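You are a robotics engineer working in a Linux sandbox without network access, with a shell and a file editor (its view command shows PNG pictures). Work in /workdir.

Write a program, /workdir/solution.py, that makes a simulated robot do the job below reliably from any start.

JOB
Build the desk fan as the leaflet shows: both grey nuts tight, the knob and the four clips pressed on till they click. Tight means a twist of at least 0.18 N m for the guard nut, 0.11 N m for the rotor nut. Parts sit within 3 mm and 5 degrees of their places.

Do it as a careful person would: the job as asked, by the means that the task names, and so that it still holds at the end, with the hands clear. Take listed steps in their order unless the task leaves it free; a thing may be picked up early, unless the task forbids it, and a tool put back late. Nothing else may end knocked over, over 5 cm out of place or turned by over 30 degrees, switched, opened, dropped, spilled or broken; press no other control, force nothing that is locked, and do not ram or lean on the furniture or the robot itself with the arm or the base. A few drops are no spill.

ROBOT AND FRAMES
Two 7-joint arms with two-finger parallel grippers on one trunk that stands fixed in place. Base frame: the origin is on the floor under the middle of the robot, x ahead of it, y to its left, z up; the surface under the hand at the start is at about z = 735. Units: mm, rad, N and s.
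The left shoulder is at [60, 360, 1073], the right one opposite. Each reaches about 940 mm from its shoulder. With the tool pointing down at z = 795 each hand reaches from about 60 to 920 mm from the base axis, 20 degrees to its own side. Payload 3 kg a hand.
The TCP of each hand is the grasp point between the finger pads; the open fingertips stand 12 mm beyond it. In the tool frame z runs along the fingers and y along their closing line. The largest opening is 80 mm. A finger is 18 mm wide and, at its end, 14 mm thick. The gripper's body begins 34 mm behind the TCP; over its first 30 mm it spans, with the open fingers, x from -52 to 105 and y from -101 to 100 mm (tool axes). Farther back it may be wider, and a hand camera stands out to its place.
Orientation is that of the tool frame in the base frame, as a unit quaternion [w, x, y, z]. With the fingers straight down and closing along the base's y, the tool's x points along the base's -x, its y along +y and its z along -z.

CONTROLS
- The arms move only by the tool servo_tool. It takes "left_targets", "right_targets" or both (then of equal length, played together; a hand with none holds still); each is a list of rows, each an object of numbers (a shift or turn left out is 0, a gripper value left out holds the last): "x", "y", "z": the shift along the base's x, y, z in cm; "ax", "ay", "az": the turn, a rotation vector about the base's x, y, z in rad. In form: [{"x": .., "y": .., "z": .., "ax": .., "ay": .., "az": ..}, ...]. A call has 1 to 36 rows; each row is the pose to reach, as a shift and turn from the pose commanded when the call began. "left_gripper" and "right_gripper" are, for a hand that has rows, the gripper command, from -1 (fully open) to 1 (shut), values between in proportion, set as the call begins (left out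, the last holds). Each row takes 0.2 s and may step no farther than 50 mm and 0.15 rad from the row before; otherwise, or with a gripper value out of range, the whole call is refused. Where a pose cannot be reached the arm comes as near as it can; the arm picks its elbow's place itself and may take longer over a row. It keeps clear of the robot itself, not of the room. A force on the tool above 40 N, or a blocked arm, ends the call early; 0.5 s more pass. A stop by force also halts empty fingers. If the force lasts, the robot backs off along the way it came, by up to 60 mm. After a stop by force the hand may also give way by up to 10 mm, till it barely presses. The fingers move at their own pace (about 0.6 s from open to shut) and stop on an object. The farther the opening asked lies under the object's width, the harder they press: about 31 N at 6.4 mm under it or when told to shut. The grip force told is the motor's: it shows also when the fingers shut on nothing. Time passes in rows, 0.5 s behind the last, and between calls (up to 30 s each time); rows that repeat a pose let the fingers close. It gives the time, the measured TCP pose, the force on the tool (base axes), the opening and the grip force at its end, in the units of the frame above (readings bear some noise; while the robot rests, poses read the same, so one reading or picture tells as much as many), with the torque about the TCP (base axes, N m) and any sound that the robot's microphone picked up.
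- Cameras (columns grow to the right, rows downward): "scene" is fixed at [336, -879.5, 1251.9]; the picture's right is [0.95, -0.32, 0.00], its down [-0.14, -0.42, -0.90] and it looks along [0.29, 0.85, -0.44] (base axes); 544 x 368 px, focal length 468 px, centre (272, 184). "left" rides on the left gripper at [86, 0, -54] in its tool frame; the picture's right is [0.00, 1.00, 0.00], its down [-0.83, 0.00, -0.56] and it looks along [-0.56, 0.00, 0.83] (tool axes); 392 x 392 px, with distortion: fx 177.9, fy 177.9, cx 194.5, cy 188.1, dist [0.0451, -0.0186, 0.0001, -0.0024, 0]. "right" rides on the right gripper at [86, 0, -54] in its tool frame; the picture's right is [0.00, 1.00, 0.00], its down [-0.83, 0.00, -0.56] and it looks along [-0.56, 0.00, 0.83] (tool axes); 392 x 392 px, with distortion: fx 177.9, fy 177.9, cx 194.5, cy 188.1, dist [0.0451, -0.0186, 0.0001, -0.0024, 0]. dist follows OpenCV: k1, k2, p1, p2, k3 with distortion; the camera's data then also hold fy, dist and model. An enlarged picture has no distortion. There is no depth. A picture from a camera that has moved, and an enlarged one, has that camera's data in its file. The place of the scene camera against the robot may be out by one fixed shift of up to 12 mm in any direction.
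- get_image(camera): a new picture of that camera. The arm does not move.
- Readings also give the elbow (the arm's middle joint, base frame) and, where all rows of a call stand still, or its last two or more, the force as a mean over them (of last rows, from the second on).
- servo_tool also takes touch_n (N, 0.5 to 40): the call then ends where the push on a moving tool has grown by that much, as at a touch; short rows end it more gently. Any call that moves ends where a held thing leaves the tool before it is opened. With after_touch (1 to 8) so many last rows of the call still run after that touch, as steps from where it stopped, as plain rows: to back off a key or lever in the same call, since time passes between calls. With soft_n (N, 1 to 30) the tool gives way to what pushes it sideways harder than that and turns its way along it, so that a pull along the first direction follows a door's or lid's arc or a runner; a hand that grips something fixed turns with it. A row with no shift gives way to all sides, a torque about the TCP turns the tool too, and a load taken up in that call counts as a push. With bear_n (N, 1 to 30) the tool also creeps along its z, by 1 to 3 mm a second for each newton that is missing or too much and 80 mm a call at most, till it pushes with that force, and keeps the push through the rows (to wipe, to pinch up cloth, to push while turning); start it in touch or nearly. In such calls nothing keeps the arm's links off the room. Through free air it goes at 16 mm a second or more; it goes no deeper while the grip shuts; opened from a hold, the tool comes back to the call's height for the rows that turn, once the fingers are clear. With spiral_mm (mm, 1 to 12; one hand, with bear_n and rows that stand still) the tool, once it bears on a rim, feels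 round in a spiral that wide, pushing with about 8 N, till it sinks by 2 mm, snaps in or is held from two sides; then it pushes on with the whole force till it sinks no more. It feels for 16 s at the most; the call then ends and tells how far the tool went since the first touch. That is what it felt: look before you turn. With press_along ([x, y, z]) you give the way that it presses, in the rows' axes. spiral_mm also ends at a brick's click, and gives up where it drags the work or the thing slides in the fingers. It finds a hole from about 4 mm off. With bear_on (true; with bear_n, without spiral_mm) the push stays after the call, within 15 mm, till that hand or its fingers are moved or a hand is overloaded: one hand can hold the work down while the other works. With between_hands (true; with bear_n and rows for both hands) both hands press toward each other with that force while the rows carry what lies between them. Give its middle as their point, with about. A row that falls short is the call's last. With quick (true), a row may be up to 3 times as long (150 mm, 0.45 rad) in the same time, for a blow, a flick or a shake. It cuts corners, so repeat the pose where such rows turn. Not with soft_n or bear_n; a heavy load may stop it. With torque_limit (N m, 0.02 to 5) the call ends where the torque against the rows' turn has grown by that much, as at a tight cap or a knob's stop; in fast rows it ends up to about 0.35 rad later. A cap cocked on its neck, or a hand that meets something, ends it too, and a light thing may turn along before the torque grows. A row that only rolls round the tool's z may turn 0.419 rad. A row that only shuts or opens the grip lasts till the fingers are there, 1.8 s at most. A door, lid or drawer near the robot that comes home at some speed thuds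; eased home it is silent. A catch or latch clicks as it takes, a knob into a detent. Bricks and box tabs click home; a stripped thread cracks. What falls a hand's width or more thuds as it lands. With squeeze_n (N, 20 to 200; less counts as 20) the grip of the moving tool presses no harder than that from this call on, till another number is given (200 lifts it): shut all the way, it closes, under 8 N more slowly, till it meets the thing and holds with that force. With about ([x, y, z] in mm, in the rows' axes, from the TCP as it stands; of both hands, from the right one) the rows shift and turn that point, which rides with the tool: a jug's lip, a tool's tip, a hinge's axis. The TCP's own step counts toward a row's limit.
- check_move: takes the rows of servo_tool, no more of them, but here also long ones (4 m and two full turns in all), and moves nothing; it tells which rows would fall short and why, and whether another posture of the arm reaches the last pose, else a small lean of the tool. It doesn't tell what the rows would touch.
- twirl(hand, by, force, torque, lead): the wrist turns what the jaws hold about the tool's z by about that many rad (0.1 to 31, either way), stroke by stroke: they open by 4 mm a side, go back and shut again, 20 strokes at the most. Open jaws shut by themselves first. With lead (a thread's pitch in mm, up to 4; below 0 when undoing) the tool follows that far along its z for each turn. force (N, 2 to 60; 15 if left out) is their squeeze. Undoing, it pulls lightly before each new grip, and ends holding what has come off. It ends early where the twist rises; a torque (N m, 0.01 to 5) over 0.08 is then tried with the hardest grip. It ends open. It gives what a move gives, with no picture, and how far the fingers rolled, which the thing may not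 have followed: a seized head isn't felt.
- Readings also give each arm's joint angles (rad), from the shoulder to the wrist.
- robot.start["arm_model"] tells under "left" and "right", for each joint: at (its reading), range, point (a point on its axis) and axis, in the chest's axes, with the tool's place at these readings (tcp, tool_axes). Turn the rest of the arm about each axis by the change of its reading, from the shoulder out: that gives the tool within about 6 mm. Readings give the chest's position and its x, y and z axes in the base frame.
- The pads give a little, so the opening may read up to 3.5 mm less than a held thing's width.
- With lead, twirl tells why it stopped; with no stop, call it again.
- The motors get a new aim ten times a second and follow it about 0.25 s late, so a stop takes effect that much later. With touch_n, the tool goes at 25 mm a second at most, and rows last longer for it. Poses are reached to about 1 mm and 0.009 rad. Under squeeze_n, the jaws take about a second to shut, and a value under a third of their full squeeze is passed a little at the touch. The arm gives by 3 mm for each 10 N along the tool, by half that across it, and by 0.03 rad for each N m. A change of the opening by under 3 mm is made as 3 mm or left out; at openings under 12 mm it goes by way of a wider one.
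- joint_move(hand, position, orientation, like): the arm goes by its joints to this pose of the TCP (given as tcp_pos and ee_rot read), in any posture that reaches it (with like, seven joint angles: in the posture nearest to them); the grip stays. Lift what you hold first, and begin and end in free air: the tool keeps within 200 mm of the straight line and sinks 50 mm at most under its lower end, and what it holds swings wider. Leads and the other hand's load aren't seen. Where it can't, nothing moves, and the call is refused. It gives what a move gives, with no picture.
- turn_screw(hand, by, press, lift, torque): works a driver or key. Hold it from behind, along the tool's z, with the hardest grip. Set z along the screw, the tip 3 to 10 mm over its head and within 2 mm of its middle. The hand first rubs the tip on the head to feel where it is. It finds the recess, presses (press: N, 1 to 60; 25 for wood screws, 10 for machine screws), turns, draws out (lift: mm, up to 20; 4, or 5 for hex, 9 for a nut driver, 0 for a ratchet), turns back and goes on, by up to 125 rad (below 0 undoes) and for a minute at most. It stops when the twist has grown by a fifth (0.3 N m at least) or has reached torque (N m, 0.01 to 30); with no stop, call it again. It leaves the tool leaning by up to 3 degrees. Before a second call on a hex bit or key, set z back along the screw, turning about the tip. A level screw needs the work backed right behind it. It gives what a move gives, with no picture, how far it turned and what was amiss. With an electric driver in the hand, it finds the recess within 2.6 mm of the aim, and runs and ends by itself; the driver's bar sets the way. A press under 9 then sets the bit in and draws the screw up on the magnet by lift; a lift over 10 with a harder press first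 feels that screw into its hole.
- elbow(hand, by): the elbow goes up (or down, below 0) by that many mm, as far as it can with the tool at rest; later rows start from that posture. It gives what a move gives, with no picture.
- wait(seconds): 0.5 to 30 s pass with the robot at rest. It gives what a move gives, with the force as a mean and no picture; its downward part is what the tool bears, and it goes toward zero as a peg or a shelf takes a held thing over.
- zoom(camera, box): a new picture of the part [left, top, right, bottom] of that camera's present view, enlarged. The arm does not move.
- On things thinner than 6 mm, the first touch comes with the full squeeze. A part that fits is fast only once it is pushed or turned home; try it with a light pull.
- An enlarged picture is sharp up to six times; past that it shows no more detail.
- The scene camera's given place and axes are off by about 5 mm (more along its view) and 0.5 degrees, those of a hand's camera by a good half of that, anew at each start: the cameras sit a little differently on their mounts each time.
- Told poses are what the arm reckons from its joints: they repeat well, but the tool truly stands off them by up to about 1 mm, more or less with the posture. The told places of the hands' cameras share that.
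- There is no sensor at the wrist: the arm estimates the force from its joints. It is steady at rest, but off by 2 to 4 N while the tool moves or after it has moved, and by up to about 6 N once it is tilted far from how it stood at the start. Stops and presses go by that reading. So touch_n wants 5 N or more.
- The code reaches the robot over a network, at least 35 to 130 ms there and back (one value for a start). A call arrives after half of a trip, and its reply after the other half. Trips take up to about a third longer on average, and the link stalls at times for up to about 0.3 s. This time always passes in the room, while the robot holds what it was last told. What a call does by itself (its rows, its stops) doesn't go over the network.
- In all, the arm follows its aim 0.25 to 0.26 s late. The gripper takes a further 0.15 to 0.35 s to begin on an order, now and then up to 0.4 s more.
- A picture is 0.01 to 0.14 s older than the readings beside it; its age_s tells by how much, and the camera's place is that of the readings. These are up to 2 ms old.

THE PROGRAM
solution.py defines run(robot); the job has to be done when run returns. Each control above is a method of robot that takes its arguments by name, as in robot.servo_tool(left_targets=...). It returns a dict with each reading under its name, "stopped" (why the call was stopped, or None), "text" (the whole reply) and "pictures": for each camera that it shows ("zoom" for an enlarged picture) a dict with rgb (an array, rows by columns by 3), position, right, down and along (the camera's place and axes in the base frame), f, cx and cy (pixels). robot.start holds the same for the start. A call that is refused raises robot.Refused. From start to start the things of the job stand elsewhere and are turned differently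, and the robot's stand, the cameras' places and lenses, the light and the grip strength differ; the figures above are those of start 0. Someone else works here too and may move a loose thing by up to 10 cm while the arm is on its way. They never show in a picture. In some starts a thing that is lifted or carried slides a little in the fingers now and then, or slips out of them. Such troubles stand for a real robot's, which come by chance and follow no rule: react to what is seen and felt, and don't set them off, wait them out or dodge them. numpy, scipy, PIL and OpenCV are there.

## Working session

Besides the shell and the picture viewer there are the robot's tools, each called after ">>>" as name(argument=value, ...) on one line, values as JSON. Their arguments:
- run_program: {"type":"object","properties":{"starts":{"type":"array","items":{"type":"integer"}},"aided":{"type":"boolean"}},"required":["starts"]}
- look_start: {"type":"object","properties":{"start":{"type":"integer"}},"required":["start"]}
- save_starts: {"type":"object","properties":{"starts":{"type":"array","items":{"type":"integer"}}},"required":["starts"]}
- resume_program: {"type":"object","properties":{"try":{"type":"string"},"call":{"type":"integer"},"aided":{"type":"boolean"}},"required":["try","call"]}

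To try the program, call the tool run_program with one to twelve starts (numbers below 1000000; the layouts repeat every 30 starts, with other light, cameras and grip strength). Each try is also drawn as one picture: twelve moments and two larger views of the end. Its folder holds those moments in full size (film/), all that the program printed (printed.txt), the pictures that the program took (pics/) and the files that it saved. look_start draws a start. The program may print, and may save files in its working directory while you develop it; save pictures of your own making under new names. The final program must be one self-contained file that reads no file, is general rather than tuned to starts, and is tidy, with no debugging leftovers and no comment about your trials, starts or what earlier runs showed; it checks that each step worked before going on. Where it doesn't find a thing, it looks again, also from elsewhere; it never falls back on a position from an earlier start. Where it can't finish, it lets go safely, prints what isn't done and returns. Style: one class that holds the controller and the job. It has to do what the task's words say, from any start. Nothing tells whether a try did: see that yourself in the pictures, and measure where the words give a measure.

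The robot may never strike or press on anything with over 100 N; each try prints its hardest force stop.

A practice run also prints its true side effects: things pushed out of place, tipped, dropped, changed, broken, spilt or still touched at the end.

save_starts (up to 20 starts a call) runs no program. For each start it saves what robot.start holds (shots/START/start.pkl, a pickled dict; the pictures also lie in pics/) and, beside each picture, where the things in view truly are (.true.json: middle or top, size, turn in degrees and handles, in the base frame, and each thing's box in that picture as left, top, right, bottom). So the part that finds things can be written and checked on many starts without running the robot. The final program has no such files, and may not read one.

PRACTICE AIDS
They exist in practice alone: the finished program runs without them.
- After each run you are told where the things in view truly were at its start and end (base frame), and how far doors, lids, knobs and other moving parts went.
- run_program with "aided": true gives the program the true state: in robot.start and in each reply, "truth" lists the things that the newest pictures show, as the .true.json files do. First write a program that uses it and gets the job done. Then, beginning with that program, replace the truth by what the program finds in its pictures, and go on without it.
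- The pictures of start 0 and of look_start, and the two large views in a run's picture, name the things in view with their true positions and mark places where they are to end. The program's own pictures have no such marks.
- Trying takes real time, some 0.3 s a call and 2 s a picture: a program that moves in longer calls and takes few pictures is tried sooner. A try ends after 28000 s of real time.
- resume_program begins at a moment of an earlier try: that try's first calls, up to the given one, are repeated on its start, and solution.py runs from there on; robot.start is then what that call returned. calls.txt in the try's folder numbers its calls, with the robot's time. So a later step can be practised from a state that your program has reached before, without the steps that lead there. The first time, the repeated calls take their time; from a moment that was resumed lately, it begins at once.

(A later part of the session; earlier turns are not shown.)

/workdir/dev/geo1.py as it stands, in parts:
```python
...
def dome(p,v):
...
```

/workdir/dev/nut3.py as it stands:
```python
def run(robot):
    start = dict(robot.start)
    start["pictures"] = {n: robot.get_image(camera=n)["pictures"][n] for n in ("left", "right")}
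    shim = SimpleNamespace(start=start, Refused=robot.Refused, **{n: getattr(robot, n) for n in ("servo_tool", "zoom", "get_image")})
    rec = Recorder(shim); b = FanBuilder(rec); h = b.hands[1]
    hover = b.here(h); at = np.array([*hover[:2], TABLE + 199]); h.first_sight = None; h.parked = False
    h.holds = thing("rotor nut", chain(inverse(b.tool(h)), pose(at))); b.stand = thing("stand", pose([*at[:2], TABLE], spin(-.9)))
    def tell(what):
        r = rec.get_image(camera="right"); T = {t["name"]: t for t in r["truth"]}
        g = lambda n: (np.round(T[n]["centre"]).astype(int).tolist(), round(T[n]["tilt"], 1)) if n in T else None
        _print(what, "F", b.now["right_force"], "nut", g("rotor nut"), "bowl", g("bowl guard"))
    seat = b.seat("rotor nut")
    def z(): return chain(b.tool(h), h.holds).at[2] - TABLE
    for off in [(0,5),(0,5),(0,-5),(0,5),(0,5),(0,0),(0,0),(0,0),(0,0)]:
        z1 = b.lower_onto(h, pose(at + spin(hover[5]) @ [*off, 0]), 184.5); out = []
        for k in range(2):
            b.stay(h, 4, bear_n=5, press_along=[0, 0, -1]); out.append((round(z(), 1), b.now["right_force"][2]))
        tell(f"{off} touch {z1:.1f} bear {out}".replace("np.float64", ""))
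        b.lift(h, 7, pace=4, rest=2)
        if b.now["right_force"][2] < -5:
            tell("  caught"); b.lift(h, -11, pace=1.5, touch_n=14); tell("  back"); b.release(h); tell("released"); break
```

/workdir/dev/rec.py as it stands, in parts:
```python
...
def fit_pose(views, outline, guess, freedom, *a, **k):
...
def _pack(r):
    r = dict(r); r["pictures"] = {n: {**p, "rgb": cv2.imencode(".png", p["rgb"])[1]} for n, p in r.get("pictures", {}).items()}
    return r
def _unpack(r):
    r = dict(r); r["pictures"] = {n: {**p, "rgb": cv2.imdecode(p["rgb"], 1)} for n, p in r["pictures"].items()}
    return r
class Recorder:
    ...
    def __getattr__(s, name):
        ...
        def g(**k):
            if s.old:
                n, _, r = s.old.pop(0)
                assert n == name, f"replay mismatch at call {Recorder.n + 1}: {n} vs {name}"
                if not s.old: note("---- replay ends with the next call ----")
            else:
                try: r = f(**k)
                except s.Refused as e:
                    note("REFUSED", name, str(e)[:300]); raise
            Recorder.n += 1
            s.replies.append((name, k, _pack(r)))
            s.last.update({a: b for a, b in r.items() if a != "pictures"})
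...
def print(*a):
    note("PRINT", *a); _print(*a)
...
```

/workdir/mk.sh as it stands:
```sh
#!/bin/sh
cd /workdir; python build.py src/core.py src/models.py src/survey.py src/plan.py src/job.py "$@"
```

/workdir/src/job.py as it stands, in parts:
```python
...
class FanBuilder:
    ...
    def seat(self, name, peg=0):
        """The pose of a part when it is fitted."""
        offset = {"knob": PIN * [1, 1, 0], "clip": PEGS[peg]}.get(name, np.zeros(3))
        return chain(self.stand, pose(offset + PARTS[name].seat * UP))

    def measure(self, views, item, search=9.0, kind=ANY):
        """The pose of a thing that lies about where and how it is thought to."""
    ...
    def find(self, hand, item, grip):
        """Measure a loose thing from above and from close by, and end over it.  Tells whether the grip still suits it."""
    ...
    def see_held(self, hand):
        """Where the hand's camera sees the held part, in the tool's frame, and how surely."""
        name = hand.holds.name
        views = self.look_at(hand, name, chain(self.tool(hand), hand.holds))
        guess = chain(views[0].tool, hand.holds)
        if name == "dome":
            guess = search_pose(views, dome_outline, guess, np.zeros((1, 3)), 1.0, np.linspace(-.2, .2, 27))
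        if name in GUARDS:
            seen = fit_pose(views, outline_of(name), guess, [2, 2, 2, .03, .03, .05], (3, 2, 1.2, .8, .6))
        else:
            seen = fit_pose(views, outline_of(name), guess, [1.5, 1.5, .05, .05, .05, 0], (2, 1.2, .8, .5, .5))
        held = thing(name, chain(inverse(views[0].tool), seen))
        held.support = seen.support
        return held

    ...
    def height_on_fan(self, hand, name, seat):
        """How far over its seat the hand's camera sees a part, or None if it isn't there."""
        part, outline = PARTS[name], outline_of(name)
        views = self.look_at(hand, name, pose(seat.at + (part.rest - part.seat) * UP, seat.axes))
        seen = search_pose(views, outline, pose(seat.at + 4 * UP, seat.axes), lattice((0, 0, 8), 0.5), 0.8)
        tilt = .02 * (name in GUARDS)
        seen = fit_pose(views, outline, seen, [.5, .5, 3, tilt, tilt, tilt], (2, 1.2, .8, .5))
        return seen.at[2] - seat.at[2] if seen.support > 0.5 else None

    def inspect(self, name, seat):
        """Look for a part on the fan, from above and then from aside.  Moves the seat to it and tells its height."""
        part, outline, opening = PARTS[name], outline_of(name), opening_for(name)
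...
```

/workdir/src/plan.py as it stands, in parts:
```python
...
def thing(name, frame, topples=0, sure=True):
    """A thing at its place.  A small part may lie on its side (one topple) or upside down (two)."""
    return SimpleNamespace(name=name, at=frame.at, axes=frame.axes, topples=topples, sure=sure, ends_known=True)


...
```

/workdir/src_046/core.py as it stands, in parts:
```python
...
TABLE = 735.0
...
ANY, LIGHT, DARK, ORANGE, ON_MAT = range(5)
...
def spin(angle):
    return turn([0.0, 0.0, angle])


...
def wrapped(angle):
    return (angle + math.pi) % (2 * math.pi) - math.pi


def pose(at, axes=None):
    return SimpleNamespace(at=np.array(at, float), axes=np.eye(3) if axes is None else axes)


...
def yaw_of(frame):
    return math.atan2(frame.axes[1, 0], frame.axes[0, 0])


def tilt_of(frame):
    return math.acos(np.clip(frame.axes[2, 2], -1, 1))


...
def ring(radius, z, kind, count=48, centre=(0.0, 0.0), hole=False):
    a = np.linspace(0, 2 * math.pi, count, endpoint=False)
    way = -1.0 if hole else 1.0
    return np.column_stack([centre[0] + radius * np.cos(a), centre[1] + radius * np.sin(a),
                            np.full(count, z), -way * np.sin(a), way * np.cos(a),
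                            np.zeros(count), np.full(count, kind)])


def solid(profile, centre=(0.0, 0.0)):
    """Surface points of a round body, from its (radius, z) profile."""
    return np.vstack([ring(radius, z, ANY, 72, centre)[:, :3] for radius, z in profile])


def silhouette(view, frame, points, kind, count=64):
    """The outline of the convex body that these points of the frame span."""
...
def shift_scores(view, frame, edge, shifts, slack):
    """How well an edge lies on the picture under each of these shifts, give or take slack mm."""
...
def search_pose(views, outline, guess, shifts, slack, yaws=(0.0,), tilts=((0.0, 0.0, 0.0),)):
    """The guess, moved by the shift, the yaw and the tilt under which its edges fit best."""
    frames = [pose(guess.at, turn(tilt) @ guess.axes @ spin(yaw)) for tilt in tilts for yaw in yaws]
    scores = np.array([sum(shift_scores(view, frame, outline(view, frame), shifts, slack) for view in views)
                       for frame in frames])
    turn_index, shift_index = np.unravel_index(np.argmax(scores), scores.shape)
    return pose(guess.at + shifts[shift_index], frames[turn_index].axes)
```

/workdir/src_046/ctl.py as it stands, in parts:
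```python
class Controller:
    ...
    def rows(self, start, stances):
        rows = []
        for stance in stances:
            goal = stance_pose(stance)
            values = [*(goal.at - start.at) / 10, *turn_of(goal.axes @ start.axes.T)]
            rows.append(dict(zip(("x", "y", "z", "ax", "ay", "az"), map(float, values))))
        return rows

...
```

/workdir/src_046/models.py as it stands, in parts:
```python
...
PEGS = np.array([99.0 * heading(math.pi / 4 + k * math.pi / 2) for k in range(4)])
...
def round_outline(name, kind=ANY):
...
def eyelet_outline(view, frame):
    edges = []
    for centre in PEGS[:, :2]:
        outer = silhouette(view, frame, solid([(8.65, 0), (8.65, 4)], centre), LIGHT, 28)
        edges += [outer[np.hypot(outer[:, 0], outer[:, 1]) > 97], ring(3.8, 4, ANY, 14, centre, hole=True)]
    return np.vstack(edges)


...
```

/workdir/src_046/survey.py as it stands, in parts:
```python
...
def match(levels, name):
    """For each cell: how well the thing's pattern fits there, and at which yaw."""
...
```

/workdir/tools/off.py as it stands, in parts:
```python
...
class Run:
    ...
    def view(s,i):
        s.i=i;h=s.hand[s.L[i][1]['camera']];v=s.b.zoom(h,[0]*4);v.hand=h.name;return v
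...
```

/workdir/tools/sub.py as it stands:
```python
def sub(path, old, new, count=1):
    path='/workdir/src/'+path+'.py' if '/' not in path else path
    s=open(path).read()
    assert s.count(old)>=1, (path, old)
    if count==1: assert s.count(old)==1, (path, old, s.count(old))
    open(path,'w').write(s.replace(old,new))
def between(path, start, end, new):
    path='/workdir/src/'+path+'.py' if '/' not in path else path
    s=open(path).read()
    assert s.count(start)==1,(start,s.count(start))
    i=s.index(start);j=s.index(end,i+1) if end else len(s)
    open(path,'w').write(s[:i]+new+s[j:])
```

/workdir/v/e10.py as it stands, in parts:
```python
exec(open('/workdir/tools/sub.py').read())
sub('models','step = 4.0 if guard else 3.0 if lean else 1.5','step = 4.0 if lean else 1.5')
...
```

View /workdir/v/b.png

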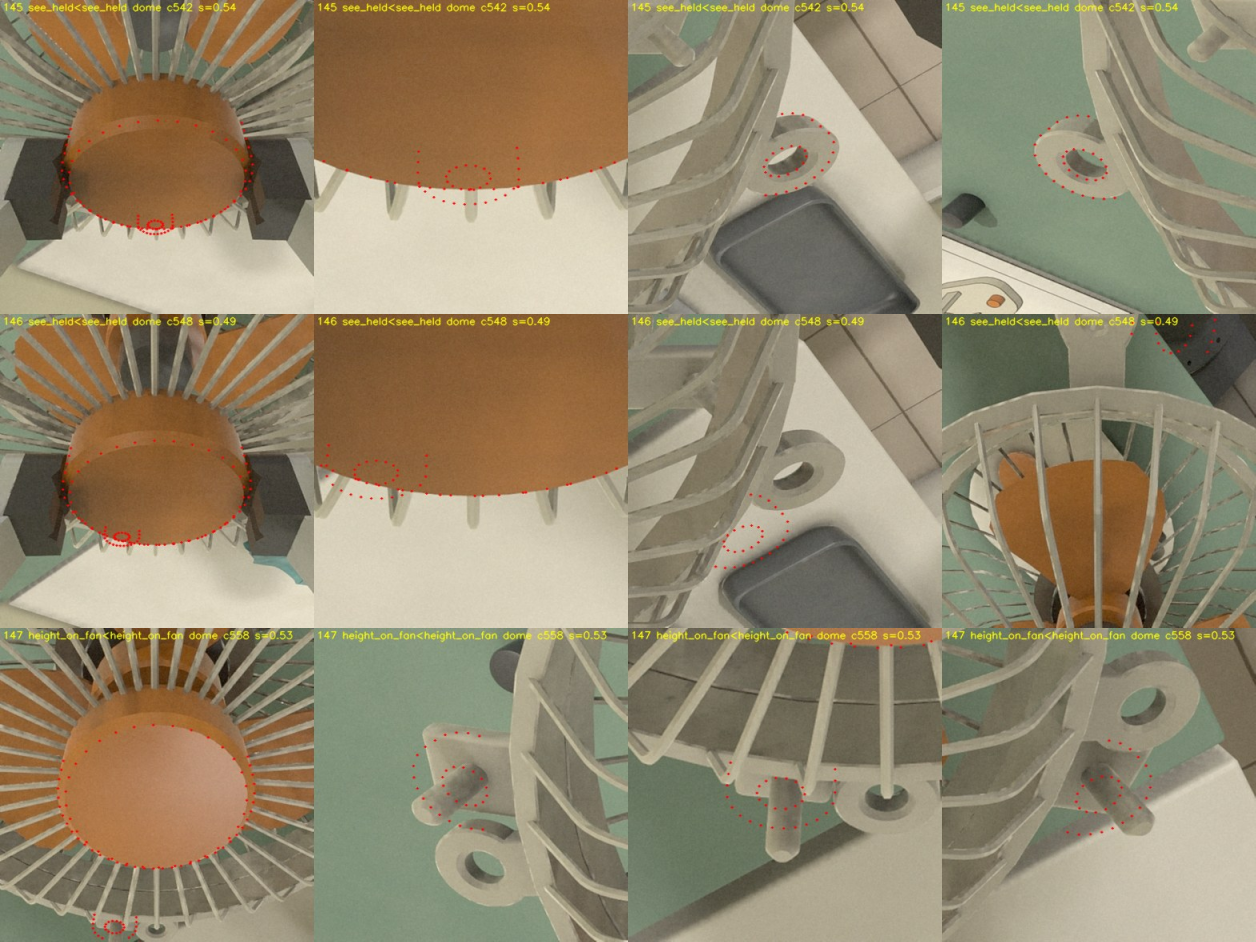

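```bash
cd /workdir && ls -d runs/*/replies.0 | wc -l; ls -d runs/*/replies.0 | cut -d/ -f2 | tr '\n' ' '; df -h . | tail -1; echo; python - <<'E'
import re,glob,os,numpy as np
A=[];B=[];C=[]
for d in sorted(glob.glob('/workdir/runs/0[345]*')):
    if not os.path.exists(d+'/trace.txt') or int(os.path.basename(d)[:3])<37: continue
    t=open(d+'/trace.txt').read()
    A+=[float(x) for x in re.findall(r'see_held<see_held dome .* support (\S+)',t)]
    B+=[float(x) for x in re.findall(r'height_on_fan<height_on_fan dome .* support (\S+)',t)]
    s=[float(x) for x in re.findall(r'measure_post<put_on clip .* support (\S+)',t)]
    if '055_start1051' not in d: C+=s[::2]
for X in (A,B,C): print(len(X),np.percentile(X,[0,2,5,25,50,75,100]))
E
cat tools/truth.py | head -30
```

```text
83
034_start14 034_start18 034_start24 034_start7 035_start16 035_start7 036_start16 036_start37 036_start7 037_start11 037_start13 037_start15 037_start17 037_start19 037_start2 037_start3 037_start5 037_start6 037_start8 038_start14 038_start16 038_start20 038_start22 038_start25 038_start26 038_start27 038_start28 038_start29 038_start7 039_start100 039_start101 039_start102 039_start103 039_start104 039_start105 039_start106 039_start107 039_start108 039_start109 039_start110 039_start27 040_start111 040_start112 040_start113 040_start114 040_start115 040_start116 040_start117 040_start118 040_start119 040_start120 040_start121 040_start122 041_start123 041_start124 041_start125 041_start126 041_start127 041_start128 041_start129 041_start130 042_start100 042_start108 042_start124 042_start125 042_start127 042_start131 042_start132 042_start133 042_start134 042_start135 042_start136 042_start137 044_start1021 044_start1031 045_start1021 045_start1031 055_start1017 055_start1019 055_start1021 055_start1047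 055_start1049 055_start1051 /dev/vda        252G   11G   71G  14% /

190 [0.28   0.46   0.5445 0.61   0.65   0.68   0.77  ]
49 [0.53  0.53  0.622 0.66  0.69  0.72  0.79 ]
196 [0.12   0.598  0.61   0.6675 0.73   0.8025 1.    ]
import json,glob
def truth(s):
    T={}
    for c in ['scene','left','right']:
        for t in json.load(open(f'/workdir/shots/{s}/pics/000_{c}.true.json'))['things']:
            T[(t['name'],tuple(t['centre']))]=t
    return list(T.values())
```

```bash
cd /workdir && cat > dev/dome0.py <<'E'
exec(open('/workdir/tools/off.py').read())
import re,os
out=[]
for d in sorted(glob.glob('/workdir/runs/0[345]*/replies.0')):
    name=d.split('/')[-2]
    if int(name[:3])<37: continue
    L=open(os.path.dirname(d)+'/trace.txt').read().split('\n')
    ev=[];z=[]
    for l in L:
        m=re.match(r'c(\d+) zoom',l)
        if m: z.append(int(m[1]));continue
        if re.match(r'c\d+ ',l): z=[]
        m=re.match(r'  fit(\d+) (see_held<see_held|height_on_fan<height_on_fan) dome at \[(.*?)\].*support (\S+)',l)
        if m and z: ev.append((int(m[1]),m[2][:3],np.array(m[3].split(),float),float(m[4]),list(z)))
    if not ev: continue
    try: R=Run(name)
    except Exception as e: print(name,'skip',e);continue
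    for fit,kind,at,s,z in ev:
        T=[t for i in z for t in R.L[i][2].get('truth') or [] if t['name']=='domed guard']
        if not T: continue
        vs=[R.view(i) for i in z]
        for v in vs: v.log=None; v.rgb=cv2.imencode('.png',v.rgb)[1]
        out.append(dict(run=name,fit=fit,kind=kind,at=at,support=s,views=vs,yaw=T[0]['yaw'],tilt=T[0]['tilt'],centre=T[0]['centre']))
    del R
pickle.dump(out,open('/workdir/v/dome.pkl','wb'));print(len(out))
E
time python dev/dome0.py; ls -la v/dome.pkl
```

```text
239
-rw-r--r-- 1 agent agent 244008878 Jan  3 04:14 v/dome.pkl
real	0m33.684s
user	0m28.715s
sys	0m4.031s
```

```bash
cd /workdir && cat > dev/dome1.py <<'E'
exec(open('/workdir/tools/off.py').read())
D=pickle.load(open('/workdir/v/dome.pkl','rb'))
def load(e):
    vs=[copy.copy(v) for v in e['views']]
    for v in vs:
        v.rgb=cv2.imdecode(v.rgb,1);v.log=np.log(cv2.GaussianBlur(v.rgb.astype(np.float32),(0,0),.9)+12)
    return vs
def eyelets(kind,inner=True,hide=False):
    def outline(view,frame):
        edges=[]
        for centre in PEGS[:, :2]:
            outer = silhouette(view, frame, solid([(8.65, 0), (8.65, 4)], centre), kind, 28)
            edges += [outer[np.hypot(outer[:, 0], outer[:, 1]) > 97]]+[ring(3.8, 4, ANY, 14, centre, hole=True)]*inner
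        return np.vstack(edges)
    return outline
if __name__=='__main__':
    Y=np.linspace(-.2,.2,27);res=collections.defaultdict(list)
    for e in D:
        if e['tilt']>3: continue
        vs=load(e);g=pose(e['at'],spin(math.radians(e['yaw'])))
        for nm,o in (('old',dome_outline),('light',eyelets(LIGHT)),('any',eyelets(ANY))):
            s=np.array([sum(shift_scores(v,f,o(v,f),np.zeros((1,3)),1.0) for v in vs)[0] for f in [pose(g.at,g.axes@spin(y)) for y in Y]])
            near=s[np.abs(Y)<.035].max();far=s[np.abs(Y)>.06].max()
            sup=[fit_pose(vs,o,pose(g.at,g.axes@spin(y)),[.5,.5,1,.02,.02,.02],(2,1.2,.8,.5)).support for y in (0,.15,-.15,.08)]
            res[e['kind'],nm].append((near,far,sup[0],max(sup[1:]),e['run'],e['fit']))
    for k,r in res.items():
        a=np.array([x[:4] for x in r]);print(k,len(a),'wrong',(a[:,1]>a[:,0]).sum(),'ratio far/near',np.percentile(a[:,1]/a[:,0],[50,90,99,100]),'supp right',np.percentile(a[:,2],[0,2,10,50]),'supp wrong',np.percentile(a[:,3],[50,90,98,100]))
        print('    ',[(x[4][4:],x[5],round(x[0],2),round(x[1],2),round(x[2],2),round(x[3],2)) for x in sorted(r,key=lambda x:x[2]-x[3])[:4]])
E
time python dev/dome1.py | sed 's/np.float64//g'
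```

```text
('see', 'old') 186 wrong 1 ratio far/near [0.66 0.74 0.86 1.29] supp right [0.29 0.55 0.59 0.65] supp wrong [0.46 0.51 0.55 0.59]
     [('start1051', 136, (0.69), (0.49), 0.58, 0.55), ('start1051', 137, (0.32), (0.28), 0.29, 0.26), ('start1051', 145, (0.42), (0.38), 0.55, 0.49), ('start1051', 144, (0.69), (0.58), 0.61, 0.55)]
('see', 'light') 186 wrong 1 ratio far/near [0.38 0.48 0.62 1.91] supp right [0.36 0.47 0.51 0.62] supp wrong [0.23 0.29 0.34 0.42]
     [('start1051', 137, (0.29), (0.24), 0.36, 0.26), ('start1051', 146, (0.14), (0.27), 0.42, 0.27), ('start1051', 145, (0.09), (0.05), 0.42, 0.26), ('start1051', 136, (0.51), (0.17), 0.49, 0.3)]
('see', 'any') 186 wrong 0 ratio far/near [0.62 0.68 0.77 0.97] supp right [0.38 0.54 0.58 0.65] supp wrong [0.29 0.38 0.42 0.45]
     [('start1051', 137, (0.38), (0.37), 0.38, 0.31), ('start1051', 136, (0.62), (0.41), 0.55, 0.45), ('start1051', 146, (0.56), (0.43), 0.53, 0.36), ('start123', 114, (0.81), (0.5), 0.53, 0.34)]
('hei', 'old') 49 wrong 0 ratio far/near [0.64 0.69 0.74 0.77] supp right [0.63 0.63 0.65 0.7 ] supp wrong [0.45 0.51 0.54 0.59]
     [('start1051', 147, (0.71), (0.49), 0.68, 0.59), ('start1017', 124, (0.79), (0.45), 0.66, 0.49), ('start136', 102, (0.77), (0.44), 0.68, 0.51), ('start25', 101, (0.63), (0.44), 0.63, 0.45)]
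('hei', 'light') 49 wrong 0 ratio far/near [0.42 0.49 0.58 0.62] supp right [0.57 0.57 0.6  0.66] supp wrong [0.27 0.33 0.38 0.44]
     [('start100', 110, (0.78), (0.36), 0.72, 0.44), ('start13', 115, (0.51), (0.24), 0.58, 0.3), ('start25', 101, (0.55), (0.22), 0.57, 0.28), ('start1017', 124, (0.83), (0.3), 0.68, 0.38)]
('hei', 'any') 49 wrong 0 ratio far/near [0.58 0.65 0.66 0.66] supp right [0.68 0.68 0.7  0.73] supp wrong [0.31 0.41 0.48 0.5 ]
     [('start1017', 124, (0.87), (0.51), 0.72, 0.5), ('start100', 110, (0.8), (0.53), 0.75, 0.48), ('start1051', 147, (0.71), (0.47), 0.73, 0.43), ('start136', 102, (0.81), (0.45), 0.73, 0.41)]
real	6m23.796s
user	6m19.406s
sys	0m0.321s
```

```bash
cd /workdir && python - <<'E'
import re,glob,os,collections
n=0;C=collections.Counter();rows=[]
for d in sorted(glob.glob('/workdir/runs/0[345]*')):
    k=int(os.path.basename(d)[:3])
    if k not in (37,38,39,40,41,42,43,46,47,55) or not os.path.exists(d+'/printed.txt'): continue
    p=open(d+'/printed.txt').read();n+=1
    ok='The fan is built' in p
    S=re.findall(r'Setback at \d+ s: (.*)\.',p)
    for s in S: C[s]+=1
    if not ok: rows.append((os.path.basename(d),[s[4:] for s in dict.fromkeys(S)],re.findall('Not fitted: ([^,.]*)',p)))
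print(n)
for s,c in C.most_common(40): print(c,s[:90])
for r in rows: print(r)
E
```

```text
106
20 the bowl sits badly in the fingers
18 the stand isn't where it was
16 the rotor is out of reach
12 the bowl isn't where it was
10 the rotor nut isn't where it was
10 no way to grip the spacer
9 the bowl slipped out of the fingers
9 the guard nut isn't to be seen
6 the guard nut isn't where it was
6 the dome sits badly in the fingers
6 the peg isn't where it was
6 the spacer isn't to be seen
5 the rotor slipped out of the fingers
5 a pose was out of reach
5 no way to grip the guard nut
4 the rotor nut doesn't get tight
4 the spacer slipped out of the fingers
4 the knob isn't where it was
4 the spacer isn't where it was
3 the dome slipped out of the fingers
3 the knob has slid in the fingers
3 the clip has slid in the fingers
2 the rotor nut isn't on the fan
2 no room to put the clip down
2 the part slipped out of the fingers
2 the knob slipped out of the fingers
2 the fingers met something beside the knob
2 the rotor slipped out of the fingers (made)
2 the bowl slipped out of the fingers (made)
2 the guard nut slipped out of the fingers (made)
2 the spacer slipped out of the fingers (made)
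2 the clip slipped out of the fingers
2 the rotor isn't where it was
1 the rotor nut slipped out of the fingers
1 the knob isn't down on its seat
1 stopped in row 1 (right hand): the force on the tool passed its limit at 40 N (the reading
1 stopped in row 22 (right hand): the force on the tool passed its limit at 42 N (the readin
1 the rotor lay amiss on the fan
1 the clip slipped out of the fingers (made)
1 the rotor nut slipped out of the fingers (made)
('038_start16', ["stand isn't where it was", 'bowl sits badly in the fingers', 'rotor nut slipped out of the fingers', "rotor nut isn't where it was"], [])
('038_start27', ["stand isn't where it was", 'se was out of reach'], [])
('039_start106', ["stand isn't where it was", 'dome sits badly in the fingers'], [])
('039_start108', ['ped in row 22 (right hand): the force on the tool passed its limit at 42 N (the readings are from after the stop); the commanded pose is now the measured one', 'bowl slipped out of the fingers', "stand isn't where it was"], [])
('040_start111', [], [])
('040_start112', ["knob isn't where it was"], [])
('040_start113', [], [])
('040_start114', [], [])
('040_start115', [], [])
('040_start116', ["stand isn't where it was", "spacer isn't where it was"], [])
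('040_start117', [], [])
('040_start118', [], [])
('040_start119', ['rotor slipped out of the fingers'], [])
('040_start120', [], [])
('040_start121', [], [])
('040_start122', [], [])
('041_start124', ['bowl sits badly in the fingers', 'bowl slipped out of the fingers (made)', 'rotor is out of reach'], [])
('041_start125', ['knob has slid in the fingers', 'bowl sits badly in the fingers', 'bowl slipped out of the fingers', "bowl isn't where it was", 'guard nut slipped out of the fingers (made)', "guard nut isn't to be seen", "guard nut isn't where it was"], [])
('041_start126', ['spacer slipped out of the fingers (made)', 'ay to grip the spacer'], [])
('041_start127', ['bowl slipped out of the fingers', 'rotor slipped out of the fingers (made)', 'rotor is out of reach'], [])
('041_start128', ['bowl slipped out of the fingers (made)', "bowl isn't where it was", 'rotor nut slipped out of the fingers (made)', "rotor nut isn't where it was", 'rotor slipped out of the fingers', 'ay to grip the rotor nut'], [])
('041_start129', ['guard nut slipped out of the fingers (made)', 'ay to grip the guard nut'], [])
('041_start130', ["knob isn't where it was", 'spacer slipped out of the fingers (made)', 'ay to grip the spacer'], [])
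('043_start1031', ["guard nut isn't where it was", 'guard nut slipped out of the fingers', "guard nut isn't to be seen"], ['guard nut'])
('047_start1047', ['spacer slipped out of the fingers', "spacer isn't to be seen"], ['spacer'])
('047_start1051', ['bowl sits badly in the fingers', "stand isn't where it was", 'ped in row 9 (right hand): the force on the tool passed its limit at 64 N (the readings are from after the stop); the commanded pose is now the measured one', 'ped in row 5 (right hand): the force on the tool passed its limit at 63 N (the readings are from after the stop); the commanded pose is now the measured one', "rotor nut doesn't go on", 'ped in row 9 (right hand): the force on the tool passed its limit at 45 N (the readings are from after the stop); the commanded pose is now the measured one', "rotor isn't where it was"], ['rotor'])
('055_start1019', ['bowl slipped out of the fingers', 'rotor slipped out of the fingers', 'rotor is out of reach'], ['rotor'])
('055_start1051', ['spacer slipped out of the fingers', 'dome sits badly in the fingers', 'clip slipped out of the fingers', "peg isn't where it was"], ['clip'])
```

```bash
cd /workdir && python - <<'E'
import re,glob,os,collections
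for d in sorted(glob.glob('/workdir/runs/0[2345]*')):
    k=int(os.path.basename(d)[:3])
    if k<30 or k in(44,45) or not os.path.exists(d+'/trace.txt'): continue
    t=open(d+'/trace.txt').read(); i=t.find('replay ends')
    L=t[max(i,0):].split('\n')
    for j,l in enumerate(L):
        if 'left the tool' in l and l.startswith('c'):
            nm=re.search(r'the (.*) slipped',L[j+1])
            m=re.search(r'n=(\d+) (\{.*\})? *(\S+) \| (\[.*?\]).*row (\d+)',l)
            tr=[x for x in L[j+1:j+60] if 'TRUE' in x and nm and nm[1].split()[-1] in x]
            print(os.path.basename(d),nm and nm[1],m and (m[3][:32],m[4],m[5]+'/'+m[1]),'|',tr[0].strip()[5:60] if tr else '')
E
```

```text
031_start12 spacer ('travel<measure_fan<measure_post', '[537.0, 47.9, 931.9]', '11/19') | shaft spacer [551 108 739] yaw -128 tilt 180
032_start14 rotor nut ('travel<measure_fan<measure_post', '[667.1, 54.5, 882.8]', '6/17') | rotor nut [703  51 744] yaw -143 tilt 180 rel [0.13 0.2
032_start14 rotor nut ('lift<let_go<<module>', '[703.6, 50.7, 778.4]', '1/4') | 
033_start21 bowl ('lift<grip<take', '[436.7, 148.7, 798.9]', '3/3') | bowl guard [392  84 760] yaw -23 tilt 0
033_start21 dome ('lift<grip<take', '[496.2, -338.9, 810.0]', '3/3') | domed guard [ 495 -340  758] yaw 103 tilt 0
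033_start23 bowl ('lift<grip<take', '[570.5, 199.2, 798.2]', '3/3') | bowl guard [492 196 760] yaw 14 tilt 0
033_start23 dome ('bring_near<put_on<fit', '[509.4, -207.6, 893.2]', '6/7') | domed guard [ 505 -208  758] yaw 98 tilt 0
033_start4 part ('tighten<fit<<module>', '[420.6, 0.5, 888.0]', '2/5') | 
035_start7 spacer ('lift<grip<shift_aside', '[714.1, 147.2, 773.6]', '3/3') | shaft spacer [712 148 739] yaw -117 tilt 0
037_start3 rotor ('bring_near<put_on<fit', '[628.8, 150.2, 810.3]', '11/15') | fan rotor [662 178 746] yaw 138 tilt 0
037_start6 spacer ('lift<grip<take', '[747.2, -101.5, 774.6]', '3/3') | shaft spacer [ 747 -101  765] yaw -25 tilt 0 rel [-0.12
037_start6 part ('roll<tighten<fit', '[420.1, -2.7, 920.7]', '4/4') | 
038_start16 rotor nut ('travel<measure_fan<measure_post', '[489.3, -17.5, 953.2]', '4/11') | rotor nut [-204  112   60] yaw -168 tilt 90
038_start26 dome ('bring_near<put_on<fit', '[589.9, -241.1, 887.0]', '6/7') | domed guard [ 588 -241  784] yaw 174 tilt 0 rel [-0.47 
038_start7 knob ('travel<offer<put_on', '[472.2, -51.9, 800.8]', '5/5') | speed knob [ 476 -103  743] yaw 33 tilt 0
038_start7 bowl ('travel<set_down<let_go', '[593.9, 219.1, 936.7]', '7/15') | bowl guard [523 133 760] yaw 61 tilt 0
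039_start100 bowl ('travel<offer<put_on', '[410.5, -160.5, 973.2]', '5/8') | bowl guard [ 366 -392  760] yaw 19 tilt 0
039_start108 bowl ('travel<offer<put_on', '[506.6, 22.3, 972.2]', '6/7') | bowl guard [445  10 892] yaw 26 tilt 24
040_start112 rotor ('bring_near<put_on<<module>', '[706.1, 172.4, 787.0]', '6/13') | fan rotor [742 188 746] yaw -166 tilt 0
040_start119 rotor ('bring_near<put_on<fit', '[639.7, 140.0, 935.6]', '12/12') | fan rotor [619 159 746] yaw -65 tilt 0
041_start125 bowl ('lift<let_go<<module>', '[468.7, -72.6, 1010.7]', '4/4') | bowl guard [ 377 -126  767] yaw 51 tilt 10
041_start125 bowl ('travel<travel<set_down', '[454.5, 109.3, 942.3]', '5/12') | bowl guard [388 156 760] yaw 47 tilt 0
041_start127 bowl ('bring_near<put_on<fit', '[618.5, 230.2, 868.8]', '5/7') | bowl guard [556 204 760] yaw 34 tilt 0
041_start128 rotor ('lift<grip<take', '[620.1, 200.1, 787.5]', '3/3') | fan rotor [616 202 746] yaw -154 tilt 0
042_start100 part ('tighten<fit<<module>', '[353.4, -214.3, 888.1]', '1/5') | 
042_start125 clip ('bring_near<put_on<fit', '[553.9, -139.9, 791.9]', '10/15') | guard clip [653  62 744] yaw 11 tilt 0
042_start134 stand ('travel<set_down<site_stand', '[457.0, -9.3, 926.6]', '16/20') | fan stand [503 -44 826] yaw 4 tilt 0
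049_start1047 None ('lift<<module><_run_code', '[518.8, 9.4, 776.0]', '3/3') | 
055_start1019 bowl ('bring_near<put_on<fit', '[649.6, 259.6, 935.5]', '7/7') | bowl guard [559 223 785] yaw 69 tilt 0
055_start1019 bowl ('bring_near<put_on<fit', '[650.3, 262.8, 917.7]', '7/7') | bowl guard [602 245 760] yaw 69 tilt 0
055_start1019 rotor ('travel<measure_fan<measure_post', '[501.8, 25.3, 966.0]', '6/13') | fan rotor [548  16 746] yaw -153 tilt 180
055_start1051 spacer ('bring_near<put_on<fit', '[550.7, 129.4, 935.4]', '13/13') | shaft spacer [591 213 739] yaw 177 tilt 0
055_start1051 clip ('travel<set_down<shift_aside', '[710.1, -132.9, 779.8]', '4/9') | guard clip [488   0 744] yaw -179 tilt 0
```

```bash
cd /workdir && cat > dev/dome2.py <<'E'
src=open('/workdir/dev/dome1.py').read().split("if __name__")[0];exec(src)
def any_outline(view,frame): return np.vstack([round_outline("dome", ORANGE)(view, frame), eyelets(ANY)(view, frame)])
R=[]
for e in D:
    if e['tilt']>3 or e['kind']!='see': continue
    vs=load(e);g=pose(e['at'],spin(math.radians(e['yaw'])))
    a,b=[fit_pose(vs,o,g,[2,2,2,.03,.03,.05],(3,2,1.2,.8,.6)) for o in (dome_outline,any_outline)]
    c=np.array(e['centre'])
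    R.append([a.support,b.support,*(b.at-a.at),math.degrees(wrapped(yaw_of(b)-yaw_of(a))),np.linalg.norm((a.at-c)[:2]),np.linalg.norm((b.at-c)[:2]),math.degrees(tilt_of(a)),math.degrees(tilt_of(b))])
    if e['run']=='055_start1051': print(e['fit'],np.array(R[-1]))
R=np.array(R);print(np.percentile(R,[0,2,10,50,90,98,100],axis=0))
E
time python dev/dome2.py
```

```text
135 [ 0.56  0.61 -0.03  0.02 -0.    0.01  0.66  0.68  0.96  0.84]
136 [ 0.59  0.61  0.01 -0.01  0.06  0.09  0.64  0.63  0.35  0.86]
137 [ 0.28  0.27 -1.03  0.36 -0.27 -0.29  1.64  1.51  1.05  0.48]
143 [ 0.64  0.64 -0.12  0.12 -0.02 -0.03  0.1   0.15  1.02  1.  ]
144 [ 0.61  0.62  0.26  0.13 -0.15 -0.05  0.65  0.46  1.03  0.64]
145 [ 0.52  0.62 -0.02 -0.13 -0.05  0.06  0.13  0.24  1.3   0.72]
146 [ 0.53  0.62  0.09  0.   -0.12  0.    0.55  0.5   0.14  0.82]
[[ 0.28  0.27 -1.03 -0.26 -0.36 -0.29  0.03  0.03  0.01  0.01]
 [ 0.54  0.57 -0.13 -0.11 -0.3  -0.1   0.07  0.07  0.07  0.07]
 [ 0.58  0.62 -0.03 -0.03 -0.14 -0.04  0.3   0.25  0.18  0.2 ]
 [ 0.65  0.68  0.    0.   -0.   -0.    0.64  0.61  0.43  0.41]
 [ 0.7   0.72  0.09  0.13  0.02  0.02  1.19  1.17  0.91  0.79]
 [ 0.74  0.76  0.19  0.26  0.09  0.07  1.7   1.69  1.47  1.03]
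 [ 0.76  0.78  0.26  0.4   0.09  0.2   2.3   2.12  1.8   2.05]]
real	0m21.087s
user	0m20.278s
sys	0m0.498s
```

```bash
cd /workdir && cat > dev/dome3.py <<'E'
exec(open('/workdir/tools/off.py').read())
import re,os
old=eyelet_outline
def new(view,frame):
    e=old(view,frame);e[:,6]=ANY;return e
rng=np.random.default_rng(0);out=[]
for d in sorted(glob.glob('/workdir/runs/0[345]*/replies.0')):
    name=d.split('/')[-2]
    if int(name[:3])<37: continue
    L=open(os.path.dirname(d)+'/trace.txt').read().split('\n');ev=[];z=[];step=''
    for l in L:
        if 'STEP' in l: step=l
        m=re.match(r'c(\d+) zoom',l)
        if m: z.append(int(m[1]));continue
        if re.match(r'c\d+ ',l): z=[]
        if 'measure<measure_guard' in l and 'dome' in step and z: ev.append(list(z))
    if not ev: continue
    R=Run(name)
    for z in ev[:1]:
        T=[t for i in z for t in R.L[i][2].get('truth') or [] if t['name']=='domed guard']
        if not T: continue
        vs=[R.view(i) for i in z];y=math.radians(T[0]['yaw']);c=np.array([*T[0]['centre'][:2],TABLE])
        item=thing('dome',pose(c+[*rng.uniform(-3,3,2),0],spin(y+rng.uniform(-.08,.08))));row=[]
        for eyelet_outline in (old,new):
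            s=R.b.measure(vs,item);row+=[s.support,abs(math.degrees(wrapped(yaw_of(s)-y))),np.linalg.norm(s.at-c)]
        out.append(row)
print(len(out));print(np.percentile(out,[0,10,50,90,100],axis=0))
E
time python dev/dome3.py
```

```text
22
[[0.86 0.06 0.31 0.86 0.06 0.31]
 [0.88 0.06 0.53 0.88 0.06 0.53]
 [0.91 0.32 0.86 0.91 0.32 0.86]
 [0.95 0.5  1.76 0.95 0.5  1.76]
 [0.96 0.92 2.5  0.96 0.92 2.5 ]]
real	0m25.659s
user	0m23.110s
sys	0m1.998s
```

```bash
cd /workdir && python - <<'E'
exec(open('tools/sub.py').read())
sub('models','solid([(8.65, 0), (8.65, 4)], centre), LIGHT, 28)','solid([(8.65, 0), (8.65, 4)], centre), ANY, 28)')
sub('job','guess = search_pose(views, dome_outline, guess, np.zeros((1, 3))','guess = search_pose(views, eyelet_outline, guess, np.zeros((1, 3))')
sub('job','''        seen = fit_pose(views, outline, seen, [.5, .5, 3, tilt, tilt, tilt], (2, 1.2, .8, .5))
        return seen.at[2] - seat.at[2] if seen.support > 0.5 else None
''','''        seen = fit_pose(views, outline, seen, [.5, .5, 3, tilt, tilt, tilt], (2, 1.2, .8, .5))
        if name == "dome" and fit_pose(views, eyelet_outline, seen, [.5, .5, 1, tilt, tilt, tilt], (2, 1.2, .8, .5)).support < 0.58:
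            return None  # it sits just as low with its eyelets beside the pegs
        return seen.at[2] - seat.at[2] if seen.support > 0.5 else None
''')
E
ls dev; grep -n "REPLAY" dev/*.py | head; cat dev/drop.py dev/t4.py
```

```text
ak0.py
ak1.py
am0.py
am1.py
am2.py
am3.py
base0.py
c1.py
cal0.py
cal1.py
chk0.py
chk1.py
col.py
dome0.py
dome1.py
dome2.py
dome3.py
dr0.py
drop.py
e1.py
e2.py
e3.py
el0.py
far0.py
far1.py
far2.py
fc0.py
finger.pkl
finger0.py
finger1.py
finger2.py
geo0.py
geo1.py
geo2.py
geo3.py
geo4.py
geo5.py
geo6.py
in0.py
j0.py
lay14.pkl
lay16.pkl
lay18.pkl
lay24.pkl
lay7.pkl
low0.py
low1.py
ly0.py
ly1.py
ly2.py
mf0.py
nut1.py
nut2.py
nut3.py
pl0.py
r0.py
rec.py
sh0.py
sp1.py
sp2.py
sv0.py
sv1.py
sv2.py
sv3.py
sv4.py
sv5.py
t1.py
t2.py
t3.py
t4.py
top0.py
tr0.py
x0.py
x1.py
x2.py
x3.py
x4.py
x5.py
x6.py
x7.py
dev/rec.py:37:        if globals().get("REPLAY"):
dev/rec.py:38:            s.old = [(n, k, _unpack(r)) for n, k, r in pickle.loads(b"".join(open(f, "rb").read() for f in sorted(__import__("glob").glob(REPLAY[0] + "/replies.*"))))[:REPLAY[1] + 1]]

# practice experiment: open the fingers on the way over the fan
DROPS = globals().get("DROPS") or {}
_rng = np.random.default_rng(int(np.sum(np.abs(np.asarray(0.0)))) + int(time.time() * 1000) % 100000 + os.getpid())
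_travel = FanBuilder.travel
_drop = SimpleNamespace(phase=None, names=[], done=[])
def travel(self, hand, goal, opening=None, rest=1):
    caller = sys._getframe(1).f_code.co_name
    if hand.holds and hand.holds.name in _drop.names and caller in ("measure_fan", "measure_post", "offer"):
        name = hand.holds.name
        if _drop.phase is None:
            _drop.phase = "offer" if name == "dome" or name != "clip" or _rng.random() < 0.6 else "measure"
        if (caller == "offer") == (_drop.phase == "offer"):
            _drop.names.remove(name); _drop.phase = None; _drop.done.append(name)
            steps = route(self.here(hand), self.way(hand, goal, opening), 40.0)
            steps = [s for k, s in enumerate(steps) if k == 0 or np.abs(s - steps[k - 1]).max() > 1e-6]
            reach = {"bowl": 45, "dome": 45, "clip": 160}.get(name, 60)
            near = [k for k, s in enumerate(steps) if np.linalg.norm((chain(stance_pose(s), hand.holds).at - self.stand.at)[:2]) < reach] or [len(steps) - 1]
            k = max(0, int(_rng.choice(near)) - 1)
            self.move(hand, *steps[:k + 1], rest=0)
            note("DROP", name, caller, "row", k, "of", len(steps), "at", chain(self.tool(hand), hand.holds).at - self.stand.at)
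            with contextlib.suppress(Trouble):
                self.move(hand, *steps[k:], opening=PARTS[name].width + 14, rest=4)
            hand.holds = None
            raise Trouble(f"the {name} slipped out of the fingers (made)")
    return _travel(self, hand, goal, opening, rest)
FanBuilder.travel = travel
def pick(plans):
    import re
    m = re.search(r"start(\d+)", os.getcwd()); note("CWD", os.getcwd(), sys.argv)
    return plans[int(m.group(1)) % len(plans) if m else int(abs(_rng.integers(1000))) % len(plans)]

# experiment: the whole job, with drops made on the way over the fan
_drop.names = list(pick([["bowl", "rotor nut"], ["guard nut", "clip"], ["spacer", "clip", "clip"], ["rotor", "clip"]]))
note("PLAN", _drop.names)
```

```bash
cd /workdir && echo 'REPLAY = ("/workdir/runs/055_start1051", 553)' > dev/x1.py && ./mk.sh dev/rec.py dev/x1.py && grep -n "^ *55[0-9]" runs/055_start1051/calls.txt | head -5
```

```text
built
550:550 815.2 s servo_tool
551:551 819.1 s servo_tool
552:552 821.3 s servo_tool
553:553 822.4 s servo_tool
554:554 822.5 s zoom
```

>>> resume_program(try="055_start1051", call=553, aided=true)

```text
start 1051: the program ran to its end; ended at 822 s after 0 calls; force stops 0; side effects: none; picture: runs/056_start1051/film.png
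truly, at the start (base frame, mm): fan stand middle [605.0, -2.0, 826.0], turned -178.0 degrees; bowl guard middle [576.0, 218.0, 760.0], turned 34.0 degrees; shaft spacer middle [727.0, 157.0, 739.0], turned 163.0 degrees; fan rotor middle [828.0, 241.0, 746.0], turned 177.0 degrees; domed guard middle [569.0, -242.0, 758.0], turned -105.0 degrees; speed knob middle [746.0, -9.0, 743.0], turned 75.0 degrees; guard nut middle [736.0, -78.0, 741.0], turned 91.0 degrees; rotor nut middle [704.0, -226.0, 743.0], turned -5.0 degrees; guard clip middle [488.0, 0.0, 744.0], turned -179.0 degrees; guard clip middle [797.0, -72.0, 744.0], turned -111.0 degrees; guard clip middle [700.0, -291.0, 744.0], turned 63.0 degrees; guard clip middle [789.0, -323.0, 744.0], turned 110.0 degrees; suitcase wheel middle [636.0, -399.0, 741.0], turned -90.0 degrees; suitcase wheel middle [550.0, -399.0, 741.0], turned -90.0 degrees; castor leg middle [744.0, -409.0, 741.0], turned -94.0 degrees; suitcase wheel middle [636.0, -485.0, 741.0], turned -90.0 degrees
truly, at the end (base frame, mm): fan stand middle [353.0, 75.0, 826.0], turned -4.0 degrees; bowl guard middle [354.0, 99.0, 885.0], turned -93.0 degrees; shaft spacer middle [354.0, 100.0, 880.0], turned 175.0 degrees; fan rotor middle [350.0, 100.0, 896.0], turned -142.0 degrees; domed guard middle [355.0, 99.0, 917.0], turned -84.0 degrees; speed knob middle [349.0, 22.0, 763.0], turned 135.0 degrees; guard nut middle [354.0, 100.0, 870.0], turned 30.0 degrees; rotor nut middle [354.0, 100.0, 916.0], turned -8.0 degrees; guard clip middle [488.0, 0.0, 744.0], turned -179.0 degrees; guard clip middle [797.0, -72.0, 744.0], turned -111.0 degrees; guard clip middle [700.0, -291.0, 744.0], turned 63.0 degrees; guard clip middle [789.0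, -323.0, 744.0], turned 110.0 degrees; folded teal t-shirt middle [508.0, 570.0, 766.0], turned -89.0 degrees; folded grey t-shirt middle [500.0, 562.0, 745.0], turned -91.0 degrees; brush tray middle [307.0, 565.0, 744.0], turned -90.0 degrees
Setback at 445 s: the spacer slipped out of the fingers.
Setback at 746 s: the dome sits badly in the fingers.
 hand, frame, entry)
                                ~~~~~~^^^^^^^^^^^^^^^^^^^^^^^^^^
  File "solution.py", line 1527, in lower_onto
    self.move(hand, stance(entry + 3), pace=5, touch_n=8)
    ~~~~~~~~~^^^^^^^^^^^^^^^^^^^^^^^^^^^^^^^^^^^^^^^^^^^^
  File "solution.py", line 906, in move
    if self.servo(hand, [(tool.at - start.at, turn_of(tool.axes @ start.axes.T)) for tool in tools], **options):
       ~~~~~~~~~~^^^^^^^^^^^^^^^^^^^^^^^^^^^^^^^^^^^^^^^^^^^^^^^^^^^^^^^^^^^^^^^^^^^^^^^^^^^^^^^^^^^^^^^^^^^^^^
  File "solution.py", line 888, in servo
    reply = self.call("servo_tool", **options)
  File "solution.py", line 863, in call
    reply = getattr(self.robot, control)(**arguments)
  File "solution.py", line 1865, in g
    assert n == name, f"replay mismatch at call {Recorder.n + 1}: {n} vs {name}"
           ^^^^^^^^^
AssertionError: replay mismatch at call 548: zoom vs servo_tool
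```

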